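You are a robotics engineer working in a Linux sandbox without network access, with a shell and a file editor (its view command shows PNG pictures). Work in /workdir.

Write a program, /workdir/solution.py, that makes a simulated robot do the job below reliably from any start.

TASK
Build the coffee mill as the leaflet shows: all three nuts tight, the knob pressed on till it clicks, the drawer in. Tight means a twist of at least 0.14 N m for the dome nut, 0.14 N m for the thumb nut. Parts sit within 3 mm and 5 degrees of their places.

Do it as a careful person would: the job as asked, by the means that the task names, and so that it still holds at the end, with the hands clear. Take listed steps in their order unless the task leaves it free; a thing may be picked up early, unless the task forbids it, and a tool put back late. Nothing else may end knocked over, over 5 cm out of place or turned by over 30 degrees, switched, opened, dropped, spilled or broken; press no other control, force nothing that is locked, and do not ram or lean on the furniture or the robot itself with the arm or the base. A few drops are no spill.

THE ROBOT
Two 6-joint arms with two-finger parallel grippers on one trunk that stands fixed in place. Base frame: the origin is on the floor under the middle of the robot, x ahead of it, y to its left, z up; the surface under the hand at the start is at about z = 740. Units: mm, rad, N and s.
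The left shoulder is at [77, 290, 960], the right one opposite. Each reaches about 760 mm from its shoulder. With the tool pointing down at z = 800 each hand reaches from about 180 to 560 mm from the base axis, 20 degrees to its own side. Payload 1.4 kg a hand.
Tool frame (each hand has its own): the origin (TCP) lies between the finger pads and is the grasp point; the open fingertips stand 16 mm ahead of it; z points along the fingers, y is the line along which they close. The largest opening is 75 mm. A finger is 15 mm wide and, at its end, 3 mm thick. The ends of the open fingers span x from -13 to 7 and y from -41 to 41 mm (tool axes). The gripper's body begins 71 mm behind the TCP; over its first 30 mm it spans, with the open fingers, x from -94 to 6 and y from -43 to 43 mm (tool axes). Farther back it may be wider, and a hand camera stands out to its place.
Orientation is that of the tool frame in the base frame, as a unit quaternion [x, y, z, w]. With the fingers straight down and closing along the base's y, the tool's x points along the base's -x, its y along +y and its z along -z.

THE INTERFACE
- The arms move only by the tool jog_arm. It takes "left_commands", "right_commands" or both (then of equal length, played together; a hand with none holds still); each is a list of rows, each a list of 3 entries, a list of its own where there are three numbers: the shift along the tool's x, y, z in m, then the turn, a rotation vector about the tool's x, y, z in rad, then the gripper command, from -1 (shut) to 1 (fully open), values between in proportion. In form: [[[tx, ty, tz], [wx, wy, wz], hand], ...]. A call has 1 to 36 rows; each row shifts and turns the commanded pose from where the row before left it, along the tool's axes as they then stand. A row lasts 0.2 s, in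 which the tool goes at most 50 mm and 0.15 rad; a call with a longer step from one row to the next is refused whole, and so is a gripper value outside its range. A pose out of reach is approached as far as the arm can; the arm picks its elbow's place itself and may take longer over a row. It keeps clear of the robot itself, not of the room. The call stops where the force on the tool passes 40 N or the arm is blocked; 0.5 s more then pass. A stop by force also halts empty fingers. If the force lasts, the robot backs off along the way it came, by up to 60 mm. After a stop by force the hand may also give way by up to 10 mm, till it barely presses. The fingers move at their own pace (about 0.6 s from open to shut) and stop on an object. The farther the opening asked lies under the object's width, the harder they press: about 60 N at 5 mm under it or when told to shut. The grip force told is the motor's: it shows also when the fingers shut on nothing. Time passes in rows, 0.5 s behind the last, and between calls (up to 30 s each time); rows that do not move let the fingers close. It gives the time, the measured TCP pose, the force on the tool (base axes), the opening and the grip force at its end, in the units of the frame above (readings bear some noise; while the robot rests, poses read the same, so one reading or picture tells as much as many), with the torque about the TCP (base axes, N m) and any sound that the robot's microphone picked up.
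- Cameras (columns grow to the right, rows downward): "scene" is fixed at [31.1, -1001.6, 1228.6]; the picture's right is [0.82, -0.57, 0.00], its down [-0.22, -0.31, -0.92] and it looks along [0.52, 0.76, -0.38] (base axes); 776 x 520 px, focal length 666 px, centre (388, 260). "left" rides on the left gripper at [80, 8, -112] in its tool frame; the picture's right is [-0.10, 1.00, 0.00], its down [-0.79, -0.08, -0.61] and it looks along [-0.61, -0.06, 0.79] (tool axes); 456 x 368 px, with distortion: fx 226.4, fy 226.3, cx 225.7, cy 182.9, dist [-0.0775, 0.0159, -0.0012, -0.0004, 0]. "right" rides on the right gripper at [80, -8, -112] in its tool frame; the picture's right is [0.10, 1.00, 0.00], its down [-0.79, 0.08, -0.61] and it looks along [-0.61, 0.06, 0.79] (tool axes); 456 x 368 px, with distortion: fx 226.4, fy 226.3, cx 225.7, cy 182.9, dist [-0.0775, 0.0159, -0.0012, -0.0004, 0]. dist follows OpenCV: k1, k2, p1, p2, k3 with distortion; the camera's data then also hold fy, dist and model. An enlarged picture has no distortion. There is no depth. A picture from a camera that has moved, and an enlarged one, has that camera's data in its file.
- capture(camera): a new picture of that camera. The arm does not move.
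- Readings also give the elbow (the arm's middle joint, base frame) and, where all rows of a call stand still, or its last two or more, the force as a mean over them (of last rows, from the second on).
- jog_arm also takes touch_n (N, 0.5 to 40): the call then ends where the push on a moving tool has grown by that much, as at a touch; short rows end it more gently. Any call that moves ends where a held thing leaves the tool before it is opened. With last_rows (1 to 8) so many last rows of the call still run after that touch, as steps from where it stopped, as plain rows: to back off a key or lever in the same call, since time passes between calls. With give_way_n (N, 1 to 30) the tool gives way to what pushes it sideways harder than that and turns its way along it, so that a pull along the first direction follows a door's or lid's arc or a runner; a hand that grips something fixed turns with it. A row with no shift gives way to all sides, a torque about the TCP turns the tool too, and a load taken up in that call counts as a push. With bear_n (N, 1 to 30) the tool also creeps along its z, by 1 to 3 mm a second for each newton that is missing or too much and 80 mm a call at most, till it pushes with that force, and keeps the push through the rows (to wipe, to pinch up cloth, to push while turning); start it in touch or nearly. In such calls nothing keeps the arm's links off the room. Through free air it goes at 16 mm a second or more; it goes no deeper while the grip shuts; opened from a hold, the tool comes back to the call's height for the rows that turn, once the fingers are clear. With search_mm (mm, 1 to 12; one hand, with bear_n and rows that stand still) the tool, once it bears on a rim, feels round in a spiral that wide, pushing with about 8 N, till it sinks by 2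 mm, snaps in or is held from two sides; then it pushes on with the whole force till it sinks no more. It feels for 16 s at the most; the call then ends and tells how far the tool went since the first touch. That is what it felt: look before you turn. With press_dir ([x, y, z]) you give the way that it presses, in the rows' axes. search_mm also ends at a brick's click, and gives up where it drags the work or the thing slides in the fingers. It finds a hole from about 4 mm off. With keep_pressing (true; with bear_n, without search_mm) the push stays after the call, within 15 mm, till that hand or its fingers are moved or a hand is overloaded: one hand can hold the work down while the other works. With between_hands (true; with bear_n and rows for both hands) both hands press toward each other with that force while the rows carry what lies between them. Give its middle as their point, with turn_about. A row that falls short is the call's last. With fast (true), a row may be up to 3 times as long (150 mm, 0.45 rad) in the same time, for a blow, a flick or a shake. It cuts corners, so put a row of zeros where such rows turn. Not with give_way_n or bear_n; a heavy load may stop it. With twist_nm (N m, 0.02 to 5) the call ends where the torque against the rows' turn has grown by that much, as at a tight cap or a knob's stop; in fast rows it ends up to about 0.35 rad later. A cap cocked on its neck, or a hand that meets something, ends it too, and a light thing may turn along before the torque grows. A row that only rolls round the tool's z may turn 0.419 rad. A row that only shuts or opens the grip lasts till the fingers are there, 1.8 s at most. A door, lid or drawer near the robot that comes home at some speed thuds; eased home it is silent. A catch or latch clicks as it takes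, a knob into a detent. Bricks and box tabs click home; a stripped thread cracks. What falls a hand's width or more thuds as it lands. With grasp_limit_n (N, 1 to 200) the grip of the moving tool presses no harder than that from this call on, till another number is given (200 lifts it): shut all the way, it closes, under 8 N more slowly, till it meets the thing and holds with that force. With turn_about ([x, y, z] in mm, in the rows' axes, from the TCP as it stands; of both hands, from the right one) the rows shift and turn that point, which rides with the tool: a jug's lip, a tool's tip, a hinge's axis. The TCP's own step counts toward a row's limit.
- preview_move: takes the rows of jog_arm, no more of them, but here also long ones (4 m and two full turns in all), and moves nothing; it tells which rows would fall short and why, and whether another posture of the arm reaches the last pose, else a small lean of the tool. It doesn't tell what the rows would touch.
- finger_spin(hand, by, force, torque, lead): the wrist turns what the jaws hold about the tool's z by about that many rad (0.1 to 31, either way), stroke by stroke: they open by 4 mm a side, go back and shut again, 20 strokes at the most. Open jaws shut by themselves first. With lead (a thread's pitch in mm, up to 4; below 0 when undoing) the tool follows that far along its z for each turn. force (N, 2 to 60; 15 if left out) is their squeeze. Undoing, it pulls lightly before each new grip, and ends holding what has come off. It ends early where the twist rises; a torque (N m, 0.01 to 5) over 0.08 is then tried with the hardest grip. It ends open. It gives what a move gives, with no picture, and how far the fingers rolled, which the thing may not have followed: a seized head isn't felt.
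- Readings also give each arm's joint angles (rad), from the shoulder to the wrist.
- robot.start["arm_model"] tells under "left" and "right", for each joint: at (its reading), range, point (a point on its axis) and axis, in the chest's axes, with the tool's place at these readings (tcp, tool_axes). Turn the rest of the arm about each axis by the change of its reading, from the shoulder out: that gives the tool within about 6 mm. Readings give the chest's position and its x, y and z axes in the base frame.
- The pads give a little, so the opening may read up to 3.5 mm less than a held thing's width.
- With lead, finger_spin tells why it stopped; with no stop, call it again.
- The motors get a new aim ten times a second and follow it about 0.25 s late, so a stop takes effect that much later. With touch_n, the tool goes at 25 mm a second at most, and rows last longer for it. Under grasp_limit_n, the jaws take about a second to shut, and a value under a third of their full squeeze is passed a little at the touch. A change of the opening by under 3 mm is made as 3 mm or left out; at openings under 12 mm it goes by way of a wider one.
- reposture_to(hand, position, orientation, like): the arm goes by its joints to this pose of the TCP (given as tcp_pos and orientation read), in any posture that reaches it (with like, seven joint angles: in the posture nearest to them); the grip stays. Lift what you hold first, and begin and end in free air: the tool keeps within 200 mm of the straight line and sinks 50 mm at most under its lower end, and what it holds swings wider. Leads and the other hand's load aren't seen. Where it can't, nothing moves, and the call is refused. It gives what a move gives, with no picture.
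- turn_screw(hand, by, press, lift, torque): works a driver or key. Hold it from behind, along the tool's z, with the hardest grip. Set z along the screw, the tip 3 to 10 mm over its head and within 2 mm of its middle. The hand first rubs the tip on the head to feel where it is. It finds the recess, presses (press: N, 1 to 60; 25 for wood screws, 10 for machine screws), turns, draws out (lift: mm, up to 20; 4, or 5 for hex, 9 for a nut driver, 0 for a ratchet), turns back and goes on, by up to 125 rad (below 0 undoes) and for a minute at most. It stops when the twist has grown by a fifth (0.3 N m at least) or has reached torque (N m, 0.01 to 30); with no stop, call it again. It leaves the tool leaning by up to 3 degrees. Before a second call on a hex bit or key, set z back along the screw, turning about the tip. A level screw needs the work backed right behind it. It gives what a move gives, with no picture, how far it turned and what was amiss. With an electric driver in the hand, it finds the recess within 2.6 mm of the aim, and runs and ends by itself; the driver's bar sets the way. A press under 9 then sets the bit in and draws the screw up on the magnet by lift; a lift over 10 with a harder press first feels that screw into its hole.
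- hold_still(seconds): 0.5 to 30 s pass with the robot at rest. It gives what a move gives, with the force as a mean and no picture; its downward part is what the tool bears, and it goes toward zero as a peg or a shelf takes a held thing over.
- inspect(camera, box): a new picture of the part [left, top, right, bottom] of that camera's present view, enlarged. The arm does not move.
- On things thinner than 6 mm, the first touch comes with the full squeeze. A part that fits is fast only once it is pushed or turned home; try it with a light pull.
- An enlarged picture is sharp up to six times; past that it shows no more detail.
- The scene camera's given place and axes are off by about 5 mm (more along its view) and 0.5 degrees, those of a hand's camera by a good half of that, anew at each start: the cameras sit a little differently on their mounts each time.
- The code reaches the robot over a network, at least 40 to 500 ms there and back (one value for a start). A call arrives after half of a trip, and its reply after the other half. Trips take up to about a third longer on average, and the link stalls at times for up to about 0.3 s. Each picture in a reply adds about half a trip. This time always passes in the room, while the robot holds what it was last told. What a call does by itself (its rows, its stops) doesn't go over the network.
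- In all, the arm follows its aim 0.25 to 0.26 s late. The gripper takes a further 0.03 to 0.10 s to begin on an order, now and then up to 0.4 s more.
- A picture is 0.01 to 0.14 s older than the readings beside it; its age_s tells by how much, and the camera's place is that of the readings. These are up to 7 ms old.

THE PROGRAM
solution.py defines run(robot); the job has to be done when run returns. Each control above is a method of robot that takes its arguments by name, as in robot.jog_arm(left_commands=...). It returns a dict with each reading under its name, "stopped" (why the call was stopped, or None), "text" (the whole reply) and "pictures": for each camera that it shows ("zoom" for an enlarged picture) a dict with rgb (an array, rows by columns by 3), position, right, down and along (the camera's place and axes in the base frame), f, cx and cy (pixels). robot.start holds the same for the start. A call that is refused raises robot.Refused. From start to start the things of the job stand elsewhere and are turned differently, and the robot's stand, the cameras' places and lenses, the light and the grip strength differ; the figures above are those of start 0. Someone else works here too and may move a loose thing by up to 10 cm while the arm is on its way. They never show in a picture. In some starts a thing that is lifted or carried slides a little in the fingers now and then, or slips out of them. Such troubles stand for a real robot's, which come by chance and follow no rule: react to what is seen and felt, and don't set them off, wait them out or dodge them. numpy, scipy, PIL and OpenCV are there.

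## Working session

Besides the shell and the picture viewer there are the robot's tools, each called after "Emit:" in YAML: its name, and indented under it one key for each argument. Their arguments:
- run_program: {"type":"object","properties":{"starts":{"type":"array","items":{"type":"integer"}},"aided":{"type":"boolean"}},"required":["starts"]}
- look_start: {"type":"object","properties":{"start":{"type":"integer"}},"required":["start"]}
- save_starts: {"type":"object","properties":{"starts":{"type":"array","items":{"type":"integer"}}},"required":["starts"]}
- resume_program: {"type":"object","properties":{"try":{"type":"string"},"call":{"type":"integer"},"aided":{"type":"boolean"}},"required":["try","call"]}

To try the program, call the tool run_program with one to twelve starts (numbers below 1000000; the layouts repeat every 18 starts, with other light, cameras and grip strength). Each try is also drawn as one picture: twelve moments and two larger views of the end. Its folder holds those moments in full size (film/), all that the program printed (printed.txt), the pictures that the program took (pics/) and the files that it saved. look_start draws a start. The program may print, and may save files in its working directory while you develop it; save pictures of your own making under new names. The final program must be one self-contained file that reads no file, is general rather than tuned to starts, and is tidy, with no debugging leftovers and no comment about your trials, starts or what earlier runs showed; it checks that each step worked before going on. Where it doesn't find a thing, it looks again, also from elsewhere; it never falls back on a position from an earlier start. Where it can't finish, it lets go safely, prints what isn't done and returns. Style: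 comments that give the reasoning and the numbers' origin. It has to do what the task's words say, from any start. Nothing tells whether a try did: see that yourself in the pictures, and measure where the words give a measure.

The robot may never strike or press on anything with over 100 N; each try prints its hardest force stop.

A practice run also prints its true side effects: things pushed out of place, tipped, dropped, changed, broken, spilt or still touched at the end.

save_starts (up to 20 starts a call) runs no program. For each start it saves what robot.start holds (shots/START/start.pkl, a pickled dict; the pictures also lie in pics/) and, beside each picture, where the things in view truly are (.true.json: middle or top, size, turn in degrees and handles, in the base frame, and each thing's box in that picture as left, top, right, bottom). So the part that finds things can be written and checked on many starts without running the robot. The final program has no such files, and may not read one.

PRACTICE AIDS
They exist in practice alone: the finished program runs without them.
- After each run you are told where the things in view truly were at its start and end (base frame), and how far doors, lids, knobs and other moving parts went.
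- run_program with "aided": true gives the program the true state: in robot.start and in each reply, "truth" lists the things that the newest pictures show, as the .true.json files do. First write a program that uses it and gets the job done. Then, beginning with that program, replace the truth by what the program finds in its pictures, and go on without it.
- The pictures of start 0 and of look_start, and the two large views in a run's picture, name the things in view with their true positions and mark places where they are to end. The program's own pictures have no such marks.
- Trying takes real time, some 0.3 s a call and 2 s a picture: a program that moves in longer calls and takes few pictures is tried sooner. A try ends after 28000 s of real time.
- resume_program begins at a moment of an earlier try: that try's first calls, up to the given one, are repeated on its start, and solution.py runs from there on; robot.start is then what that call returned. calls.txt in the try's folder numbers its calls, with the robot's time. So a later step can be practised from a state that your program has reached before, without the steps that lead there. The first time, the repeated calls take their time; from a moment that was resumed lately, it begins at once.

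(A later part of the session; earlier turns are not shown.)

```bash
cd /workdir && cat src/60_hands.py
```

```text
# ---------------------------------------------------------------------------------------------
# Handling things
# ---------------------------------------------------------------------------------------------

PARK = np.array([-1.3, 0.1, 1.6, 1.4, 1.57, 0])     # an arm swung out to its side
SURVEY = np.array([(-0.8, 0.05, 1.7, 1.45, 1.57, 0.2), (-0.6, 0.65, 1.1, 1.25, 1.45, 0.6),
                   (0, 0.75, 0.95, 1.25, 1.7, -0.5), (0.45, 0.7, 1.0, 1.25, 1.57, 0.2),
                   (0.9, 0.25, 1.6, 1.4, 1.4, 0.4), (0.3, 0.0, 1.75, 1.45, 1.7, -0.6),
                   (0, 0.3, 1.5, 1.35, 1.85, -1.65), (0, -0.15, 1.8, 1.3, 1.4, 0.05),
                   (0.1, 0.4, 1.4, 1.35, 1.57, 1.4)])
STANDING = np.diag([6, 6, 0, 0, 0, 0.08])[:, [0, 1, 5]]     # how a thing on the table may be off


class Hands:
    """Both arms, with the eyes that guide them."""

    HOVER = 40 * EZ                 # over a grasp, where the hand stops to look
    SWEEP = 135.0                   # mm round the TCP that a turning hand needs, and some to spare
    ELBOW_ROOM = 50.0               # mm beside the box, for the hand to take a thing there

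    def __init__(self, robot):
        self.robot = robot
        self.lane = None                # the box's way to where the mill is built
        self.surveys = 0
        self.stock = [Thing(name) for name in INVENTORY]
        self.left, self.right = self.arms = [Arm(robot, side) for side in ("left", "right")]
        self.eyes = Eyes(robot)
        self.bench = Bench(self.arms)

    def survey(self):
        """Pictures of the whole table. The first survey also maps it, and calibrates by the map."""
        eyes, shots = self.eyes, []
        new = eyes.map.edges is None
        elsewhere = np.sin(2.4 * self.surveys) * np.array([0.2, 0, 0, 0, 0, 0.2])
        self.surveys += 1
        for arm in sorted(self.arms, key=lambda arm: -norm(arm.chain.base - eyes.scene.eye)):
            self.park(self.other(arm))
            arm.opening = Arm.OPEN
            stations = [q for q in SURVEY + elsewhere if min(self.bench.headroom(arm, [arm.true_pose(q)])) > 30]
            for q in stations:
                arm.bias = np.zeros(6)
                self.travel(arm, q)
                if new and arm not in eyes.mounted:
                    eyes.find_mount(arm)
                shots.append((arm, eyes.capture(arm) if new else eyes.look(arm), arm.q, arm.slack))
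        # The arm nearer to the scene camera came last, and now gets out of its sight.
        self.travel(arm, min([PARK, *stations], key=lambda q: eyes.hidden_by(arm.body(q))))
        tiles = eyes.scene_tiles([TRUNK] + [arm.body(arm.q) for arm in self.arms])
        if new:
            eyes.calibrate(tiles, shots)
        return tiles + [view for _, view, _, _ in shots]

    def take_stock(self):
        """Find all that lies on the table. What is fitted stays on the box, and the stand is screwed down."""
        finder, box, doubtful = Finder(self.eyes.map, self.survey()), self.stock[0], {}
        before, fitted = box.T, [thing for thing in self.stock if thing.seat is not None]
        for thing in [box] + fitted + [thing for thing in self.stock[1:] if thing not in fitted]:
            if thing in fitted:
                thing.T = box.T @ thing.seat
            elif thing.name != "stand" or thing.T is None:
                guesses = finder.find(thing)
                score, T = guesses[0] if guesses else (0, None)
                thing.T = T if score > 0.6 else None        # true parts score 0.5 to 1.5, false ones up to 0.6
                if score < 0.75 or thing.fallen:
                    doubtful[thing] = [T for _, T in guesses[:4]]
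            if thing is box and fitted:
                box.T = before if box.T is None else max(box.T @ turns(4), key=lambda T: T[:, 0] @ before[:, 0])
            if thing.T is not None:
                finder.explain(thing.shape, thing.T)
        self.bench.things = [thing for thing in self.stock if thing.T is not None]
        for thing, guesses in doubtful.items():
            if thing is not box:
                self.look_closer(thing, guesses)
                self.bench.things = [thing for thing in self.stock if thing.T is not None]
        self.note("stock", *[x for thing in self.stock for x in (thing.name, thing.T)])

    def look_closer(self, thing, guesses):
        """Settle by pictures from nearby at which of the guesses a thing lies, if at any."""
        results = [(0.3, None)]
        for T in guesses:
            found, thing.T = thing.T, T
            idle = max(self.arms, key=lambda arm: norm(arm.chain.base - thing.middle))
            self.park(idle)
            arm = self.bench.room(thing.shape, T, [thing]) > -5 and self.watch(idle, thing.middle, [thing], True)
            if arm:
                view = self.close_up(arm, self.eyes.look(arm), thing.middle + block(*[thing.shape.radius + 8] * 2, [0]))
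                results.append(seek_thing(thing, [view], self.blockers(thing)))
                self.note("closer", thing, *results[-1], view)
            elif found is T:
                results.append((0.4, T))
            if results[-1][0] > 0.45:
                break
        thing.T = max(results, key=first)[1]

    def other(self, arm):
        return self.right if arm is self.left else self.left

    # Moving

    def travel(self, arm, q):
        """Through free air; slowly with a part, so that it doesn't roll far if it slips."""
        for _ in range(2):
            stations = self.bench.route(arm, q)
            if stations is None:
                self.rise(arm, 45)
                stations = self.bench.route(arm, q)
            if stations is None:
                raise Trouble(f"the {arm.side} hand finds no free way")
            stopped = arm.follow(arm.sweep_to(stations, 0.35 if arm.held else 1), surely=True)
            self.carry(arm)
            if stopped != "out of reach":
                break
        if stopped:
            raise Trouble(f"the {arm.side} arm was stopped on its way ({stopped})")

    def go(self, arm, T):
        self.park(self.other(arm))
        arm.bias = np.zeros(6)
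        self.travel(arm, arm.angles(T))

    def park(self, arm):
        """Swing an arm out of the way, unless its fingers are shut on something."""
        if abs(arm.q[0] - PARK[0]) > 0.1 and not (arm.opening == 0 and arm.width > 1):
            arm.bias = np.zeros(6)
            self.travel(arm, PARK)

    def slide(self, arm, T, speed=60, **options):
        stopped = arm.follow(arm.line_to(T, speed), **options)
        self.carry(arm)
        return stopped

    def rise(self, arm, height):
        """Straight up as far as the arm gets, and on from there with the shoulder alone."""
        start = arm.T
        part = next((part for part in (1, 0.7, 0.4) if arm.reaches(shifted(start, part * height * EZ))), 0)
        if part:
            self.slide(arm, shifted(start, part * height * EZ), free=arm.held is None)
        if part < 1:
            rest = (1 - part) * height / arm.levers(arm.q, (0, 0, 0))[2, 1]
            arm.follow(arm.sweep_to([arm.q + np.eye(6)[1] * rest], 0.4))
            self.carry(arm)

    def carry(self, arm):
        thing = arm.held
        if thing:
            thing.T = arm.T @ arm.hold
            if arm.width < 0.3 * arm.gripped:
                arm.held, arm.load, thing.fallen = None, 0.0, True
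                if thing.seat is None:
                    thing.T = thing.lay()
                raise Trouble(f"the {thing.name} has slipped out of the fingers")

    def grip(self, arm, opening, **options):
        arm.opening = opening
        arm.play([arm.command] * 3, False, **options)
        arm.gripped = arm.width

    # Seeing

    def close_up(self, arm, wide, points):
        return self.eyes.enlarged(arm.side, wide, points, 8)

    def blockers(self, thing, part_of=None):
        """What may hide a thing."""
        return [(shape, T) for shape, T in self.bench.solids([thing, part_of], whole=False)
                if shape.distance(T, thing.middle) < 200]

    def refit(self, thing, views, freedom, reach, part_of=None, starts=None):
        """Correct a thing's pose by the views; gives the share of its outline that they bear out.

        Of several starts, the first is preferred a little. True poses get 0.4 or more."""
        blockers = self.blockers(thing, part_of)
        fits = [fit(thing.shape, start, views, freedom, reach, blockers) for start in starts or [thing.T]]
        T, borne = fits[np.argmax([borne - 0.02 * (k > 0) for k, (_, borne) in enumerate(fits)])]
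        self.note("refit", thing, T, borne, views, blockers)
        if borne > 0.3:
            thing.T = T
        return borne

    def find_again(self, thing, views):
        """Seek a thing on the table within a few centimetres of where it should be."""
        borne, T = seek_thing(thing, views, self.blockers(thing))
        self.note("refit", thing, T, borne, views, self.blockers(thing))
        if borne < 0.27:
            thing.mistakes.append(thing.middle)
            self.miss(thing)
        thing.T = T

    @staticmethod
    def miss(thing):
        if thing.seat is not None and not thing.home:
            thing.seat, thing.fallen = None, True
        raise Trouble(f"the {thing.name} is not where it should be")

    def note(self, *what):
        pass

    def watch(self, arm, point, but, near=False):
        """Bring the other hand's camera to where it sees the point across the first one's view,
        out of that hand's way unless it may come near. Gives the other arm, or None if it can't."""
        other = self.other(arm)
        other.opening = Arm.OPEN
        home = np.arctan2(*(other.chain.base - point)[1::-1])
        across = unit((apply(arm.T, arm.mount[:3, 3]) - point)[:2])
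        probes = point + block(9, 9, (-6, 10))
        solids, options = self.bench.solids(but, other), []
        for swing, slope, distance in product(np.radians(range(-60, 61, 20)),
                                              np.radians((35, 45, 55) if near else (20, 30, 40)),
                                              (240, 300, 390) if near else (270, 330, 390)):
            way = heading(home + swing)
            eye = point + distance * (way * np.cos(slope) + EZ * np.sin(slope))
            # So leaned, the camera looks straight at the point and has much table below it.
            R = hand_axes(home + swing + np.pi, np.radians(53) - slope)
            tool = pose(eye - R @ other.mount[:3, 3], R)
            aside = norm((apply(tool, gripper(Arm.OPEN).knots) - point)[:, :2]).min()
            q = other.chain.solve(tool)
            # The working arm may still move by some centimetres.
            if other.chain.margin(q) > 0.15 and (near or aside > self.SWEEP) and self.bench.apart(other, q) > 200:
                hidden = np.any([shape.hides(T, probes, eye) for shape, T in solids], 0).mean()
                if hidden < 0.8:
                    options.append((2 * hidden + (way[:2] @ across) ** 2 + abs(swing) / 4 + slope / 2
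                                    + distance / 600, tool))
        for _, tool in sorted(options, key=first):
            other.bias = np.zeros(6)
            if min(self.bench.headroom(other, [tool])) > 25 and other.reaches(tool):
                self.travel(other, other.angles(tool))
                return other
        self.note("no watcher", len(options))
        return None

    # Picking up and putting down

    def options(self, thing, places, approach, arms, grasps):
        return {(arm, grasp): (cost + grasp.cost / 2, place) for arm in arms if grasps
                for grasp, (cost, place) in self.bench.holds(arm, thing, places, grasps, approach).items()}

    def picks(self, thing):
        places = thing.T @ turns(ALIKE.get(thing.name, 24))
        return (self.options(thing, places, self.HOVER, self.arms, GRASPS[thing.name])
                or self.options(thing, places, self.HOVER, self.arms, ROUGH.get(thing.name, [])))

    def serving(self, thing, offers, places, most=16):
        """The cheapest few of each arm's offered grasps, as far as they work at one of the places too."""
        found = {}
        for arm in self.arms:
            grasps = sorted((g for a, g in offers if a is arm), key=lambda g: offers[arm, g][0])
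            found |= self.options(thing, places, self.HOVER, [arm], grasps[:most])
        return found

    @staticmethod
    def best(picks, drops):
        """The cheapest grasp that serves at both ends: cost, arm, grasp, and the two places."""
        return min(((picks[key][0] + drops[key][0], *key, picks[key][1], drops[key][1])
                    for key in picks if key in drops), key=lambda way: way[0], default=None)

    def spots(self, thing):
        """Free places on the table for a thing, the handiest for the left arm first."""
        grid = self.eyes.map.coarse[::4, ::4].reshape(-1, 3)
        size = norm(apply(resting(thing.name), thing.shape.knots)[:, :2]).max()
        reach = norm((grid - self.left.chain.base)[:, :2])
        cost = np.abs(reach - 380) + 0.15 * norm(grid - thing.middle)
        rim = self.eyes.map.inside(grid) - 0.6 * size
        cost += np.where(rim < 25, np.inf, np.maximum(70 - rim, 0))
        for other in self.bench.things:
            if other is not thing:
                room = other.shape.distance(other.T, grid + [0, 0, 8]) - size
                cost += np.where(room < 10, np.inf, 2 * np.maximum(45 - room, 0))
        cost[beside(self.lane, grid) < size + 25] = np.inf
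        cost[beside(self.lane[-1:], grid) < size + self.ELBOW_ROOM] = np.inf
        return grid[[k for k in np.argsort(cost) if cost[k] < np.inf]]

    def relay(self, thing, picks, drops):
        """A way to set a thing down where it can be taken in one of the grasps that drops needs."""
        alike = turns(ALIKE.get(thing.name, 24))
        plain = is_round(thing.name, resting(thing.name))
        spots = self.spots(thing)[:120]
        ways = []
        for spot in spots if picks else []:
            for turn in turns(1 if plain else 12):
                places = pose(spot) @ turn @ resting(thing.name) @ alike
                there = self.best(picks, self.serving(thing, picks, places, 8))
                onward = there and self.best(self.serving(thing, drops, places, 8), drops)
                if onward and self.bench.room(thing.shape, places[0], [thing]) > 8:
                    ways.append((there[0] + onward[0], *there[1:]))
            if len(ways) >= (3 if plain else 8):
                break
        return min(ways, key=lambda way: way[0], default=None)

    def fetch(self, thing, goals, approach, arms, grasps=None):
        """Take a thing so that one of the arms can bring it to one of the goals; gives both."""
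        grasps = grasps or GRASPS[thing.name]
        for _ in range(8):
            if thing.upset:
                self.turn_over(thing)
                continue
            drops = self.options(thing, goals, approach, arms, grasps)
            picks = self.picks(thing)
            way = self.best(picks, drops)
            direct = way is not None
            way = way or self.relay(thing, picks, drops)
            self.note("plan", thing, len(picks), len(drops), direct, way)
            if way is None:
                raise Trouble(f"no grasp was found for the {thing.name}")
            _, arm, grasp, thing.T, goal = way
            if self.pick(arm, thing, grasp):
                if direct:
                    return arm, goal
                self.put_down(arm, goal)
        raise Trouble(f"the {thing.name} could not be picked up")

    def move_aside(self, thing):
        """Gives whether there was a way to do it."""
        if thing.upset:
            self.turn_over(thing)
            return True
        picks = self.picks(thing)
        way = self.relay(thing, picks, {(self.left, g): (g.cost, None) for g in GRASPS[thing.name]})
        self.note("plan", thing, len(picks), 0, False, way)
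        if way is not None:
            _, arm, grasp, thing.T, goal = way
            if self.pick(arm, thing, grasp):
                self.put_down(arm, goal)
        return way is not None

    def turn_over(self, thing):
        """Turn a fallen part as far towards upright as one grip allows; it tips the rest of the way."""
        name, (turn, point, width) = thing.name, thing.upset
        low = max(apply(resting(name, turn), point)[2] - 8, 1.5)
        grasps = [Grasp(name, point, low, way + 90 * bool(turn[0]), lean, width, 8, turn=turn)
                  for way in (0, 180) for lean in (-45, -35, -20, 0, 20, 35, 45, 55)]
        grasps = [grasp for grasp in grasps if gripper(round(width) + 3).gap(grasp.T, thing.shape, np.eye(4)) > 0]
        places = thing.T @ turns(24 if is_round(name, thing.T) else 1)
        picks = self.options(thing, places, self.HOVER, self.arms, grasps)
        spots = self.spots(thing)[:160:10]
        for part in np.arange(0, 0.8, 0.05):
            tilted = turns(12) @ resting(name, tuple(part * np.array(turn)))
            places = np.vstack([pose(spot + 2 * EZ) @ tilted for spot in spots])
            way = self.best(picks, self.serving(thing, picks, places))
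            if way:
                _, arm, grasp, thing.T, goal = way
                self.note("turning over", name, turn, part, arm.side, goal)
                if self.pick(arm, thing, grasp):
                    self.put_down(arm, goal)
                return
        raise Trouble(f"the {name} cannot be turned over")

    def take(self, arm, thing, grasp, hover=HOVER):
        """Close the fingers on a thing; gives whether they hold it as meant."""
        arm.opening, arm.grasp = grasp.opening, grasp
        planned = thing.T @ grasp.T
        self.go(arm, shifted(planned, hover))
        self.find_again(thing, [self.close_up(arm, self.eyes.look(arm), apply(thing.T, thing.shape.knots))])
        tool = thing.T @ grasp.T
        if norm(change_between(planned, tool)[3:]) > 0.4:       # it lies otherwise than was thought
            return False
        self.slide(arm, shifted(tool, 14 * EZ))
        arm.settle(shifted(tool, 14 * EZ), 3)
        self.slide(arm, tool, 25)
        arm.settle(tool, 1.3, (0, 0, TIP))
        self.grip(arm, 0)
        self.note("shut", arm, tool)
        rough = grasp in ROUGH.get(thing.name, [])
        if abs(arm.width + 1.8 - grasp.width) > (6.5 if rough or thing.name == "box" else 3) or arm.width < 0.5:
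            self.grip(arm, grasp.opening)
            self.rise(arm, self.HOVER[2])
            return False
        # The fingers have pushed it to their middle, and perhaps turned it.
        across, pads = arm.T[:3, 1], apply(arm.T, (0, 0, TIP - 3))
        thing.T = shifted(thing.T, across * (across @ (arm.T - tool)[:3, 3]))
        if thing.name == "spindle":
            askew = np.arcsin(across @ thing.T[:3, 2]) * np.sign(np.cross(across, thing.T[:3, 2])[2])
            thing.T = pose(pads, rot(EZ * askew)) @ shifted(thing.T, -pads)
        arm.held, arm.hold = thing, inv(arm.T) @ thing.T
        arm.load_point = apply(arm.hold, thing.shape.middle)
        return True

    def pick(self, arm, thing, grasp):
        if not self.take(arm, thing, grasp):
            return False
        above, thing.seat, thing.home = shifted(arm.T, self.HOVER), None, False
        arm.bear(WEIGHT.get(thing.name, 0.1))
        self.slide(arm, above, free=False)
        self.note("lifted", arm, above)
        arm.settle(above, 7, turn=0.06, tries=3)
        self.lift_off(arm)
        return True

    def lift_off(self, arm):
        """Raise a held thing straight up, if it is on the mill."""
        thing, box = arm.held, self.stock[0]
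        if beside(box.T[None], thing.middle[None]) < 25:
            top = max(apply(other.T, other.shape.knots)[:, 2].max() for other in self.bench.things
                      if other is box or other.seat is not None)
            for _ in range(4):
                rest = top + 5 - apply(thing.T, thing.shape.knots)[:, 2].min()
                if rest < 0:
                    return
                self.rise(arm, min(rest + 10, 60))
            raise Trouble(f"the {thing.name} does not come off the mill")

    def check_hold(self, arm, views):
        """The pads centre a thing, but it may slide and pivot between them, and roll onto a facet."""
        self.carry(arm)
        thing, axes, pads = arm.held, arm.T[:3, :3], apply(arm.T, (0, 0, 11))
        origin, axis = thing.T[:3, 3], thing.T[:3, 2]
        freedom = np.hstack([np.vstack([axes * [2, 0.4, 2], np.zeros((3, 3))]),
                             lever(axes.T, pads, origin) * [0.01, 0.03, 0.01],
                             lever([axis], origin, origin) * 0.02])
        starts = [pose(pads + slid * EZ, rot(pivot * axes[:, 1])) @ shifted(thing.T, -pads)
                  for slid, pivot in ((0, 0), (-4, 0), (0, 0.1), (0, -0.1))]
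        if thing.name == "hopper":
            starts += [thing.T @ pose(R=rot(EZ * roll)) for roll in np.linspace(-0.22, 0.22, 12)]
        if self.refit(thing, views, freedom, 3, starts=starts) < 0.3:
            raise Trouble(f"the {thing.name} is not seen between the fingers")
        self.refit(thing, views, freedom, 1.5)
        arm.hold = inv(arm.T) @ thing.T

    def put_down(self, arm, goal):
        thing = arm.held
        # However it has turned in the fingers, the hand keeps the heading that was planned for it.
        askew = rotvec((goal @ arm.grasp.T @ arm.hold @ inv(goal))[:3, :3])[2]
        middle = apply(goal, thing.shape.middle)
        goal = pose(middle, rot(EZ * askew)) @ shifted(goal, -middle)
        self.go(arm, shifted(goal @ inv(arm.hold), self.HOVER))
        self.eyes.look(arm)
        tool = goal @ inv(arm.hold)
        self.slide(arm, shifted(tool, 8 * EZ), free=False)
        arm.settle(shifted(tool, 8 * EZ), 3)
        self.slide(arm, shifted(tool, -1 * EZ), 20, free=False)
        self.note("down", arm, tool)
        self.release(arm)
        thing.T = shifted(goal, (thing.T - goal)[:3, 3] * [1, 1, 0])
        self.rise(arm, self.HOVER[2])
        self.find_again(thing, [self.eyes.look(arm)])

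    def release(self, arm):
        arm.bear(0)
        self.carry(arm)
        self.grip(arm, arm.grasp.opening)
        arm.held = None

    def lay_down(self, arm):
        thing = arm.held
        self.lift_off(arm)
        for spot in self.spots(thing)[:120]:
            places = [T for T in pose(spot) @ turns(12) @ resting(thing.name)
                      if self.bench.room(thing.shape, T, [thing]) > 8]
            for _, goal in self.options(thing, np.reshape(places, (-1, 4, 4)), self.HOVER, [arm], [arm.grasp]).values():
                return self.put_down(arm, goal)
        raise Trouble(f"there is no room to lay the {thing.name} down")

    def let_go(self, arm):
        """Empty a hand and draw it back. What is fitted stays, and the rest goes onto the table."""
        thing = arm.held
        if thing and thing.seat is None and thing.name != "box":
            where = inv(self.stock[0].T) @ thing.T
            # Drawn off the spindle, a part would take it along; let go of, it often slides home.
            if thing.name not in THREADED or norm(where[:2, 3]) > 8 or where[2, 3] > SPINDLE_TOP - 8 - THREADED[thing.name]:
                return self.lay_down(arm)
            thing.seat = where
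        arm.held, arm.load, arm.opening = None, 0.0, max(arm.opening, min(arm.width + 14, Arm.OPEN))
        arm.play([arm.q] * 4, False)
        if min(self.bench.headroom(arm, [arm.T])) < 20:
            if arm.T[2, 2] > -0.65:     # a hand that reaches in from the side goes back the same way
                self.slide(arm, shifted(arm.T, -45 * arm.T[:3, 2]))
            self.rise(arm, 45)
```

```bash
cd /workdir && cat src/55_find.py src/68_seats.py src/70_job.py
```

```text
# ---------------------------------------------------------------------------------------------
# Finding the parts
# ---------------------------------------------------------------------------------------------

PAINTS = ["red", "brown", "wood", "brass", "black", "steel"]
LOOKS = {paint: np.eye(6, dtype=np.float32)[k] for k, paint in enumerate(PAINTS)}
LOOKS["steel"] = np.float32([0, 0, 0, 0, 0.8, 1])
LOOKS["dark"] = np.float32([0, 0, 0, 0, 1, 0.7])
LOOKS["black"] = np.float32([0, 0, 0, 0, 1, 0.3])
LOOKS["any"] = np.ones(6, np.float32)
CUTS = {"box": (6, 84), "drawer": (4, 32), "hopper": (5, 40), "ring burr": (4, 30), "lid": (1,),
        "crank": (4,), "setting ring": (4,), "knob": (13,), "spindle": (8,)}
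MISTAKEN = {"spindle": 2, "crank": 2, "drawer": 4, "knob": 6}       # turns that the votes can't tell apart
# Largest and plainest first, since each one found explains away its pixels.
INVENTORY = ["box", "drawer", "hopper", "lid", "stand", "crank", "ring burr", "knob", "thumb nut",
             "thumb nut", "spindle", "sleeve", "setting ring", "dome nut"]


def leeway(name, T, solids=()):
    """How a part on the table may be off. The long spindle may rest with its tip on another."""
    middle = apply(T, SHAPES[name].middle)
    ways = [np.eye(6)[:, :2] * 6, lever([EZ], middle, T[:3, 3]) * (0.3 if name == "knob" else 0.08)]
    if name == "spindle" and any(SHAPES[name].gap(T, *solid) < 3 for solid in solids):
        ways.append(lever([unit(np.cross(EZ, T[:3, 2]))], apply(T, (0, 0, 7)), T[:3, 3]) * 0.06)
    return np.hstack(ways)


def seek(name, T, views, blockers=()):
    """The best agreement and its pose, of those on a grid round T; near ones are preferred.

    The spindle's sides mirror the table, and only at a fine grain outdo the edge of its shadow."""
    shape, middle = SHAPES[name], apply(T, SHAPES[name].middle)
    grain = 0.8 if name == "spindle" else np.clip(shape.radius / 35, 1.2, 3)
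    count, step = 11 if name == "spindle" else 8, 1.7 * grain
    grid = np.insert(np.mgrid[-count:count + 1, -count:count + 1].reshape(2, -1).T, 2, 0, 1)
    turnings = np.zeros(1) if is_round(name, T) else np.arange(-(count // 2), count // 2 + 1)
    scores = agreement(shape, T, views, blockers, turnings * step / shape.radius, grid * step, grain)
    far = (norm(grid) ** 2 + turnings[:, None] ** 2) / count ** 2
    row, column = np.unravel_index((scores - 0.1 * far).argmax(), scores.shape)
    turn = rot(EZ * turnings[row] * step / shape.radius)
    return scores[row, column], pose(middle + grid[column] * step, turn) @ shifted(T, -middle)


def seek_thing(thing, views, blockers):
    """Seek a thing round where it should be, and a fallen one in all the ways that it may lie.

    Gives the share of its outline that the views bear out, and its pose."""
    name, starts = thing.name, [thing.T]
    if thing.fallen and name in UPSET:
        rests = [None] + [turn for turn, _, _ in UPSET[name]]
        yaws = np.linspace(0, 2 * np.pi, int(thing.shape.radius / 3.5) + 6, endpoint=False)
        if all(abs(thing.lay(turn)[2, 2] - thing.T[2, 2]) > 0.001 for turn in rests):
            starts = []             # it was let go of while tilted
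        starts += [thing.lay(turn, yaw) for turn in rests
                   for yaw in yaws[:1 if is_round(name, thing.lay(turn)) else None]]
    results, found = [], [seek(name, T, views, blockers) for T in starts]
    for k in {0, *np.argsort([-score for score, _ in found])[:4]}:
        T = found[k][1]
        T, borne = fit(thing.shape, T, views, leeway(name, T, blockers), 4, blockers)
        results.append((borne - 0.05 * (k > 0), T))
    return max(results, key=first)


def faced(T, views):
    """The box's pose turned by quarters, so that its front and studs are where the views show them.

    A front that would be in view but isn't there counts against a turn, so a hidden one is found too."""
    def front(T):
        squarely = [unit(apply(T, SHAPES["front"].middle) - view.eye) @ T[:3, 1] for view in views]
        scores = [agreement(SHAPES["front"], T, [view]).item() for view in views]
        return sum(max(weight, 0) * (score - 0.25) for weight, score in zip(squarely, scores) if score)

    T = max(T @ turns(4)[:2], key=lambda T: agreement(SHAPES["studs"], T, views))
    return max(T @ turns(2), key=front)


class Finder:
    """Finds parts on the table in pictures of known pose.

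    A place inside a part shows that part's paint in every picture. So all pictures vote on the
    paint at each place, a part's cross-section is matched to the votes, and the best few places
    are put to the test by fitting the part's edges."""

    CELL = 2 * TableMap.CELL

    def __init__(self, table, views):
        self.table, self.views, self.solids = table, views, []
        self.grid = table.points(np.moveaxis(np.mgrid[:table.SHAPE[0]:2, :table.SHAPE[1]:2], 0, -1) + 0.5)
        self.on_table = table.inside(self.grid) > -5
        self.paints, self.worths = zip(*map(self.paints_in, views))

    def paints_in(self, view):
        """The share of each paint (0 to 255) where the picture falls on the table, and its worth."""
        image, worth = self.table.lay(view)
        light = np.log(image + 1)
        small, worth = light[::4, ::4], worth[::2, ::2] * (worth[::2, ::2] > 0.2)
        bare = (worth[::2, ::2] > 0) & self.on_table[::2, ::2] & (np.ptp(small, axis=-1) < 0.4)
        plain = np.median(small[bare], 0) if bare.any() else np.zeros(3, np.float32)
        bare &= np.ptp(small - plain, axis=-1) < 0.12
        # The table's own colour round each place stands for the light and the camera's cast.
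        for tolerance, sigma in ((0.5, 8), (0.25, 4), (0.15, 3)):
            weight = (bare & (np.abs(small - plain).max(-1) < tolerance)).astype(np.float32)[..., None]
            plain = ((cv2.GaussianBlur(small * weight, (0, 0), sigma) + 0.01 * plain)
                     / (cv2.GaussianBlur(weight, (0, 0), sigma)[..., None] + 0.01))
        light -= cv2.resize(plain, light.shape[1::-1])
        # In linear light, gloss adds alike to all three colours and so leaves this hue alone.
        # It was measured as 0 for the red, 0.22 for the brown, 0.44 for wood and 0.58 for brass.
        red, green, blue = cv2.split(np.exp(2.2 * light))
        hue = (green - blue) / np.maximum(red - blue, 1e-3)
        coloured = (red - blue > 0.3 * red) & (red > 0.06) & (hue < 0.75)
        grey = light[..., 1]
        # Steel is as grey as the table, but glints and has sharp contrasts, which shadows lack.
        sharp = cv2.morphologyEx(grey, cv2.MORPH_GRADIENT, np.ones((3, 3), np.uint8)) > 0.24
        paint = np.where(coloured, np.digitize(hue, [0.1, 0.33, 0.51]),
                         np.where(grey < -0.65, 4, np.where(sharp | (grey > 0.17), 5, 6)))
        shares = [cv2.resize(np.uint8(255) * (paint == k), worth.shape[::-1], interpolation=cv2.INTER_AREA)
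                  for k in range(len(PAINTS))]
        return np.array(shares), np.minimum(worth, 1.2)

    def explain(self, shape, T):
        """Leave a known solid's paint and edges out from now on."""
        self.solids.append((shape, T))
        for view, worth in zip(self.views, self.worths):
            view.cover(shape, T, round(min(1 + 1.5 * view.scale_at(apply(T, shape.middle)), 6)))
            pixels = self.table.spread(view.project(self.table.coarse))[::2, ::2]
            worth[~view.shows(pixels, 0)] = 0

    def index(self, points):
        """Column and row in the grid."""
        return ((points - self.grid[0, 0]) / self.CELL)[..., 1::-1]

    def votes(self, height, paints):
        """For each of the paints, the share of the pictures that show it so high over each place."""
        total, weight = 0, 0.5      # one poor picture alone doesn't carry the vote
        for view, shares, worth in zip(self.views, self.paints, self.worths):
            scale = (view.eye[2] - TABLE) / (view.eye[2] - TABLE - height)
            if scale > 0:
                stretch = np.c_[scale * np.eye(2), (1 - scale) * self.index(view.eye)]
                layers = np.array([cv2.warpAffine(layer, stretch, worth.shape[::-1], flags=cv2.WARP_INVERSE_MAP + 1)
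                                   for layer in (worth, *(worth * np.tensordot(
                                       LOOKS[paint], shares, 1) / 255 for paint in paints))])
                total, weight = total + layers[1:], weight + layers[0]
        return total / weight

    def candidates(self, name, count):
        """The poses at which the part's cross-section best matches the votes."""
        shape, rest = SHAPES[name], resting(name)
        heights, paints = CUTS.get(name, (6,)), sorted(set(shape.paints))
        votes = [self.votes(height, ["any"] + paints) for height in heights]
        half = int((shape.radius + 40) / self.CELL)
        flat = np.moveaxis(np.mgrid[-half:half + 1, -half:half + 1], 0, -1) * self.CELL
        best, yaws = np.full(self.on_table.shape, -9.0), np.zeros(self.on_table.shape)
        for turn in turns(1 if is_round(name, rest) else 36):
            score = 0
            for height, (other, *own) in zip(heights, votes):
                depths = np.maximum.reduceat(shape.heights(turn @ rest, np.insert(flat, 2, height, -1)),
                                             shape.firsts, -1)
                depth, painted = depths.min(-1), np.array(shape.paints)[depths.argmin(-1)]
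                inside, near, far = (weight / weight.sum() for weight in (
                    np.clip(0.5 - depth / self.CELL, 0, 1), abs(depth - 8) < 4, abs(depth - 30) < 10))
                # Just outside there is other paint, and farther out mostly bare table.
                score = score - min(0.7, 18 / shape.radius) * cv2.filter2D(other, -1, far)
                for paint, vote in zip(paints, own):
                    share = inside * (painted == paint)
                    if share.any():
                        score = score + cv2.filter2D(vote, -1, share - share.sum() * near)
            yaws[score / len(heights) > best] = yaw_of(turn)
            best = np.maximum(best, score / len(heights))
        best[~self.on_table] = -9
        for solid, T in self.solids:
            near = norm(self.grid - apply(T, solid.middle)) < solid.radius + 20
            best[near] = np.where(solid.distance(T, self.grid[near] + 8 * EZ) < 5, -9, best[near])
        peaks = np.argwhere(best == cv2.dilate(best, np.ones((9, 9), np.uint8)))
        peaks = sorted(map(tuple, peaks), key=lambda peak: -best[peak])[:count]
        return [(best[peak], upright(*self.grid[peak], yaws[peak]) @ rest) for peak in peaks]

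    def best_views(self, shape, T, count):
        """The views that show most of a shape, and only one of them from each place."""
        points = apply(T, shape.knots[::len(shape.knots) // 20 + 1])
        worths = [np.mean(view.shows(view.project(points), 5)) ** 2 * min(view.scale_at(points.mean(0)), 1.3)
                  for view in self.views]
        best = {tuple(view.eye.round()): (worth, view) for worth, view in sorted(zip(worths, self.views), key=first)}
        return [view for worth, view in sorted(best.values(), key=first)[-count:] if worth > 0.05]

    def test(self, name, T):
        """Seek a part's edges round about the pose T; gives how well they agree, and the pose."""
        shape, middle = SHAPES[name], apply(T, SHAPES[name].middle)
        views = self.best_views(shape, T, 9 if name == "box" else 5)
        starts = [seek(name, pose(middle) @ turn @ shifted(T, -middle), views)
                  for turn in turns(MISTAKEN.get(name, 1))]
        results = [(0.0, T)]
        for _, T in sorted(starts, key=first)[-2:]:
            T = fit(shape, T, views, leeway(name, T, self.solids), 4)[0]
            if name == "box":
                T = fit(shape, faced(T, views), views, leeway(name, T), 3)[0]
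            if all(shape.gap(T, *solid) > -5 for solid in self.solids):
                results.append((agreement(shape, T, views).item(), T))
        return max(results, key=first)

    def find(self, thing):
        """The likeliest poses of a thing with their scores, the best first.

        Where it was last seen is tried first; where it was sought in vain counts for less."""
        def places():
            if thing.T is not None:
                yield 0.45, thing.lay()
            yield from self.candidates(thing.name, 6)

        results = []
        for vote, T in places():
            score, T = self.test(thing.name, T)
            wrong = sum(norm(apply(T, thing.shape.middle) - place) < 15 for place in thing.mistakes)
            if score > 0.1 or vote > 0.25:
                results.append((score + min(vote, 4 * score) - 0.2 * wrong, T))
            if score > 0.45 and vote > 0.4 and not wrong:
                break
        return sorted(results, key=first, reverse=True)


# ---------------------------------------------------------------------------------------------
# The finished mill: heights over the table
# ---------------------------------------------------------------------------------------------

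SEATS = {"spindle": 50.5, "ring burr": 67.2, "hopper": TOP, "thumb nut": 96.0, "lid": 133.2,
         "sleeve": 151.2, "setting ring": 163.3, "crank": 171.3, "dome nut": 179.3, "knob": 179.3}
SPINDLE_TOP = 185.0
STUD_TOP = 104.0
SHOULDERS = 16.0                    # under its tip the spindle steps out twice within so many mm
BOSS = 32.5                         # where the hopper's bore begins, over its foot
LID_BORE = 2.5                      # and the lid's
THREADED = {"hopper": BOSS, "lid": LID_BORE, "sleeve": 0, "setting ring": 0}    # these slide on the spindle


def seats_of(name, count=24, yaw=0.0):
    return pose(SEATS[name] * EZ, rot(EZ * yaw)) @ turns(count)


PITCH = 1.0                         # mm a turn, of all three threads
LOOSE = 36                          # an opening that clears a nut by 7 mm a side
NUT_WIDTHS = (17.0, 20.6)           # as the jaws read it, over flats or corners; the crank's hub is wider
TIGHT = 0.36                        # N m: twice what is asked, as the reading is good to 0.05 or so
PIN_LENGTH = 16.0

STEADY = [Grasp("crank", (*PIN, 0), 11, 180 + aside, lean, 5.8, 13, abs(aside - 15) / 90 + (75 - lean) / 12)
          for aside in range(-45, 76, 15) for lean in (55, 65, 70, 75)]
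# At this lean the wrist stands straight over the fingertips, so pressing doesn't bend it.
PRESS = Grasp("knob", AXIS, 22, 0, 10, 30, turn=(0, 0, 0))


# ---------------------------------------------------------------------------------------------
# The job
# ---------------------------------------------------------------------------------------------

class Job(Hands):
    """The leaflet's steps. The left hand builds; the right one passes things, watches and holds."""

    clicked = False                 # whether the knob was heard to snap on

    def part(self, name):
        """The loose part of that name; the one that is fitted, if none is loose."""
        things = [thing for thing in self.stock if thing.name == name]
        thing = min(things, key=lambda thing: (thing.seat is not None, thing.T is None))
        if thing.T is None:
            if thing.fallen and name in ("ring burr", *THREADED):       # then it may be on the spindle
                thing.seat = pose(SEATS[name] * EZ)
            raise Trouble(f"the {name} was not found")
        return thing

    # Step 1. The box stands too far out for a hand to turn the nuts, so it is drawn nearer.

    def sites(self):
        """Near enough to spin the nuts from straight above, with both studs equally far away, and
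        within the right hand's reach as well. Each comes with its cost."""
        for reach, bearing in product(range(310, 411, 10), np.radians(range(-50, 11, 3))):
            site = upright(*(self.left.chain.base + reach * heading(bearing))[:2], TABLE, bearing - 3 * np.pi / 4)
            if self.eyes.map.inside(apply(site, block(74, 74, [0]))).min() > 0:
                yield max(reach - 365, 0) / 8 + abs(reach - 350) / 20 + abs(site[1, 3] - 135) / 20, site

    def plan_lane(self, sites):
        """Choose the box's way, round the stand; gives the loose things that lie in it."""
        box, options = self.part("box"), []
        outlines = {thing: thinned(apply(thing.T, thing.shape.wire) * [1, 1, 0], 8)
                    for thing in self.bench.things if thing is not box}
        for (cost, site), detour in product(sites, [(0, 0, 0), (-70, 0, 0), (-130, 0, 0), (-70, -40, 0)]):
            lane = lane_to(box.T, detour, site)
            crowd = [thing for thing, points in outlines.items() if thing.name != "stand" and (
                crowding(lane, points, 12) or beside(lane[-1:], points).min() < 0.7 * self.ELBOW_ROOM)]
            for stand in self.bench.named("stand"):     # it is screwed down; the drawer must pass it too
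                cost += crowding(np.array([*lane, site @ pose(-150 * EY)]), outlines[stand], 20) ** 2 / 20
            options.append((cost + len(crowd) + norm(detour) / 200, lane, crowd))
        if not options:
            raise Trouble("there is no room for the mill within reach")
        _, self.lane, crowd = min(options, key=first)
        return crowd

    def longest_haul(self):
        """The arm and grasp that take the box farthest along its lane, and the poses on the way."""
        hauls = [(1, None, None, None)]
        for (arm, grasp), (cost, _) in self.picks(self.part("box")).items():
            tools = self.lane @ grasp.T
            fine = [arm.chain.margin(q) > 0.1 and TRUNK.gap(np.eye(4), gripper(grasp.opening, True), tool) > 15
                    for q, tool in zip(arm.chain.solve(tools), tools)]
            count = np.argmin(fine + [False])
            hauls.append((count - min(3 * cost, count / 2), arm, grasp, self.lane[:count]))
        _, arm, grasp, way = max(hauls, key=first)
        if arm is None:
            raise Trouble("no grasp was found for the box")
        return arm, grasp, way

    def haul(self, box, arm, grasp, way):
        """Slide the box along; bearing part of its weight eases the pull on the soft wrist."""
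        if self.take(arm, box, grasp):
            arm.bear(0.4 * WEIGHT["box"])
            path = [arm.angles(T @ inv(arm.hold), 0.0) for T in way]
            stopped = arm.follow(arm.sweep_to(path, 0.3), free=False)
            self.note("hauled", arm, way[-1] @ inv(arm.hold), stopped)
            # The soft arm stays some centimetres behind, so it is sent on by as much.
            lag = change_between(arm.T, way[-1] @ inv(arm.hold)) * [1, 1, 0, 0, 0, 1]
            beyond = nudged(way[-1] @ inv(arm.hold), lag)
            if not stopped and norm(lag) < 40 and arm.reaches(beyond):
                arm.follow(arm.sweep_to([arm.angles(beyond)], 0.2), free=False)
                self.note("hauled", arm, way[-1] @ inv(arm.hold))
            arm.play([arm.q], False)        # take the strain out before the fingers open
            self.release(arm)
            self.rise(arm, 70)
            box.T = upright(*box.T[:2, 3], TABLE, yaw_of(box.T))
            self.find_again(box, [self.eyes.look(arm)])

    def set_box(self):
        box = self.part("box")
        crowd = self.plan_lane(list(self.sites()))
        site = self.lane[-1]
        self.note("site", site, [thing.name for thing in crowd])
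        slack = 15                  # mm off the site that will do; more with each haul
        for _ in range(16):
            # What is easiest to take goes first, and makes room for the rest.
            if not any(map(self.move_aside, sorted(crowd, key=lambda thing: -beside(self.lane[:1], thing.middle[None])))):
                if any(crowding(self.lane, apply(thing.T, thing.shape.knots), 2) for thing in crowd):
                    raise Trouble("no room could be made for the box")
                if norm(change_between(site, box.T) * [1, 1, 0, 0, 0, 120]) < slack:
                    self.lane = box.T[None]
                    return
                self.haul(box, *self.longest_haul())
                slack += 5
            crowd = self.plan_lane([(0, site)])
        raise Trouble("the box could not be brought within reach")
```

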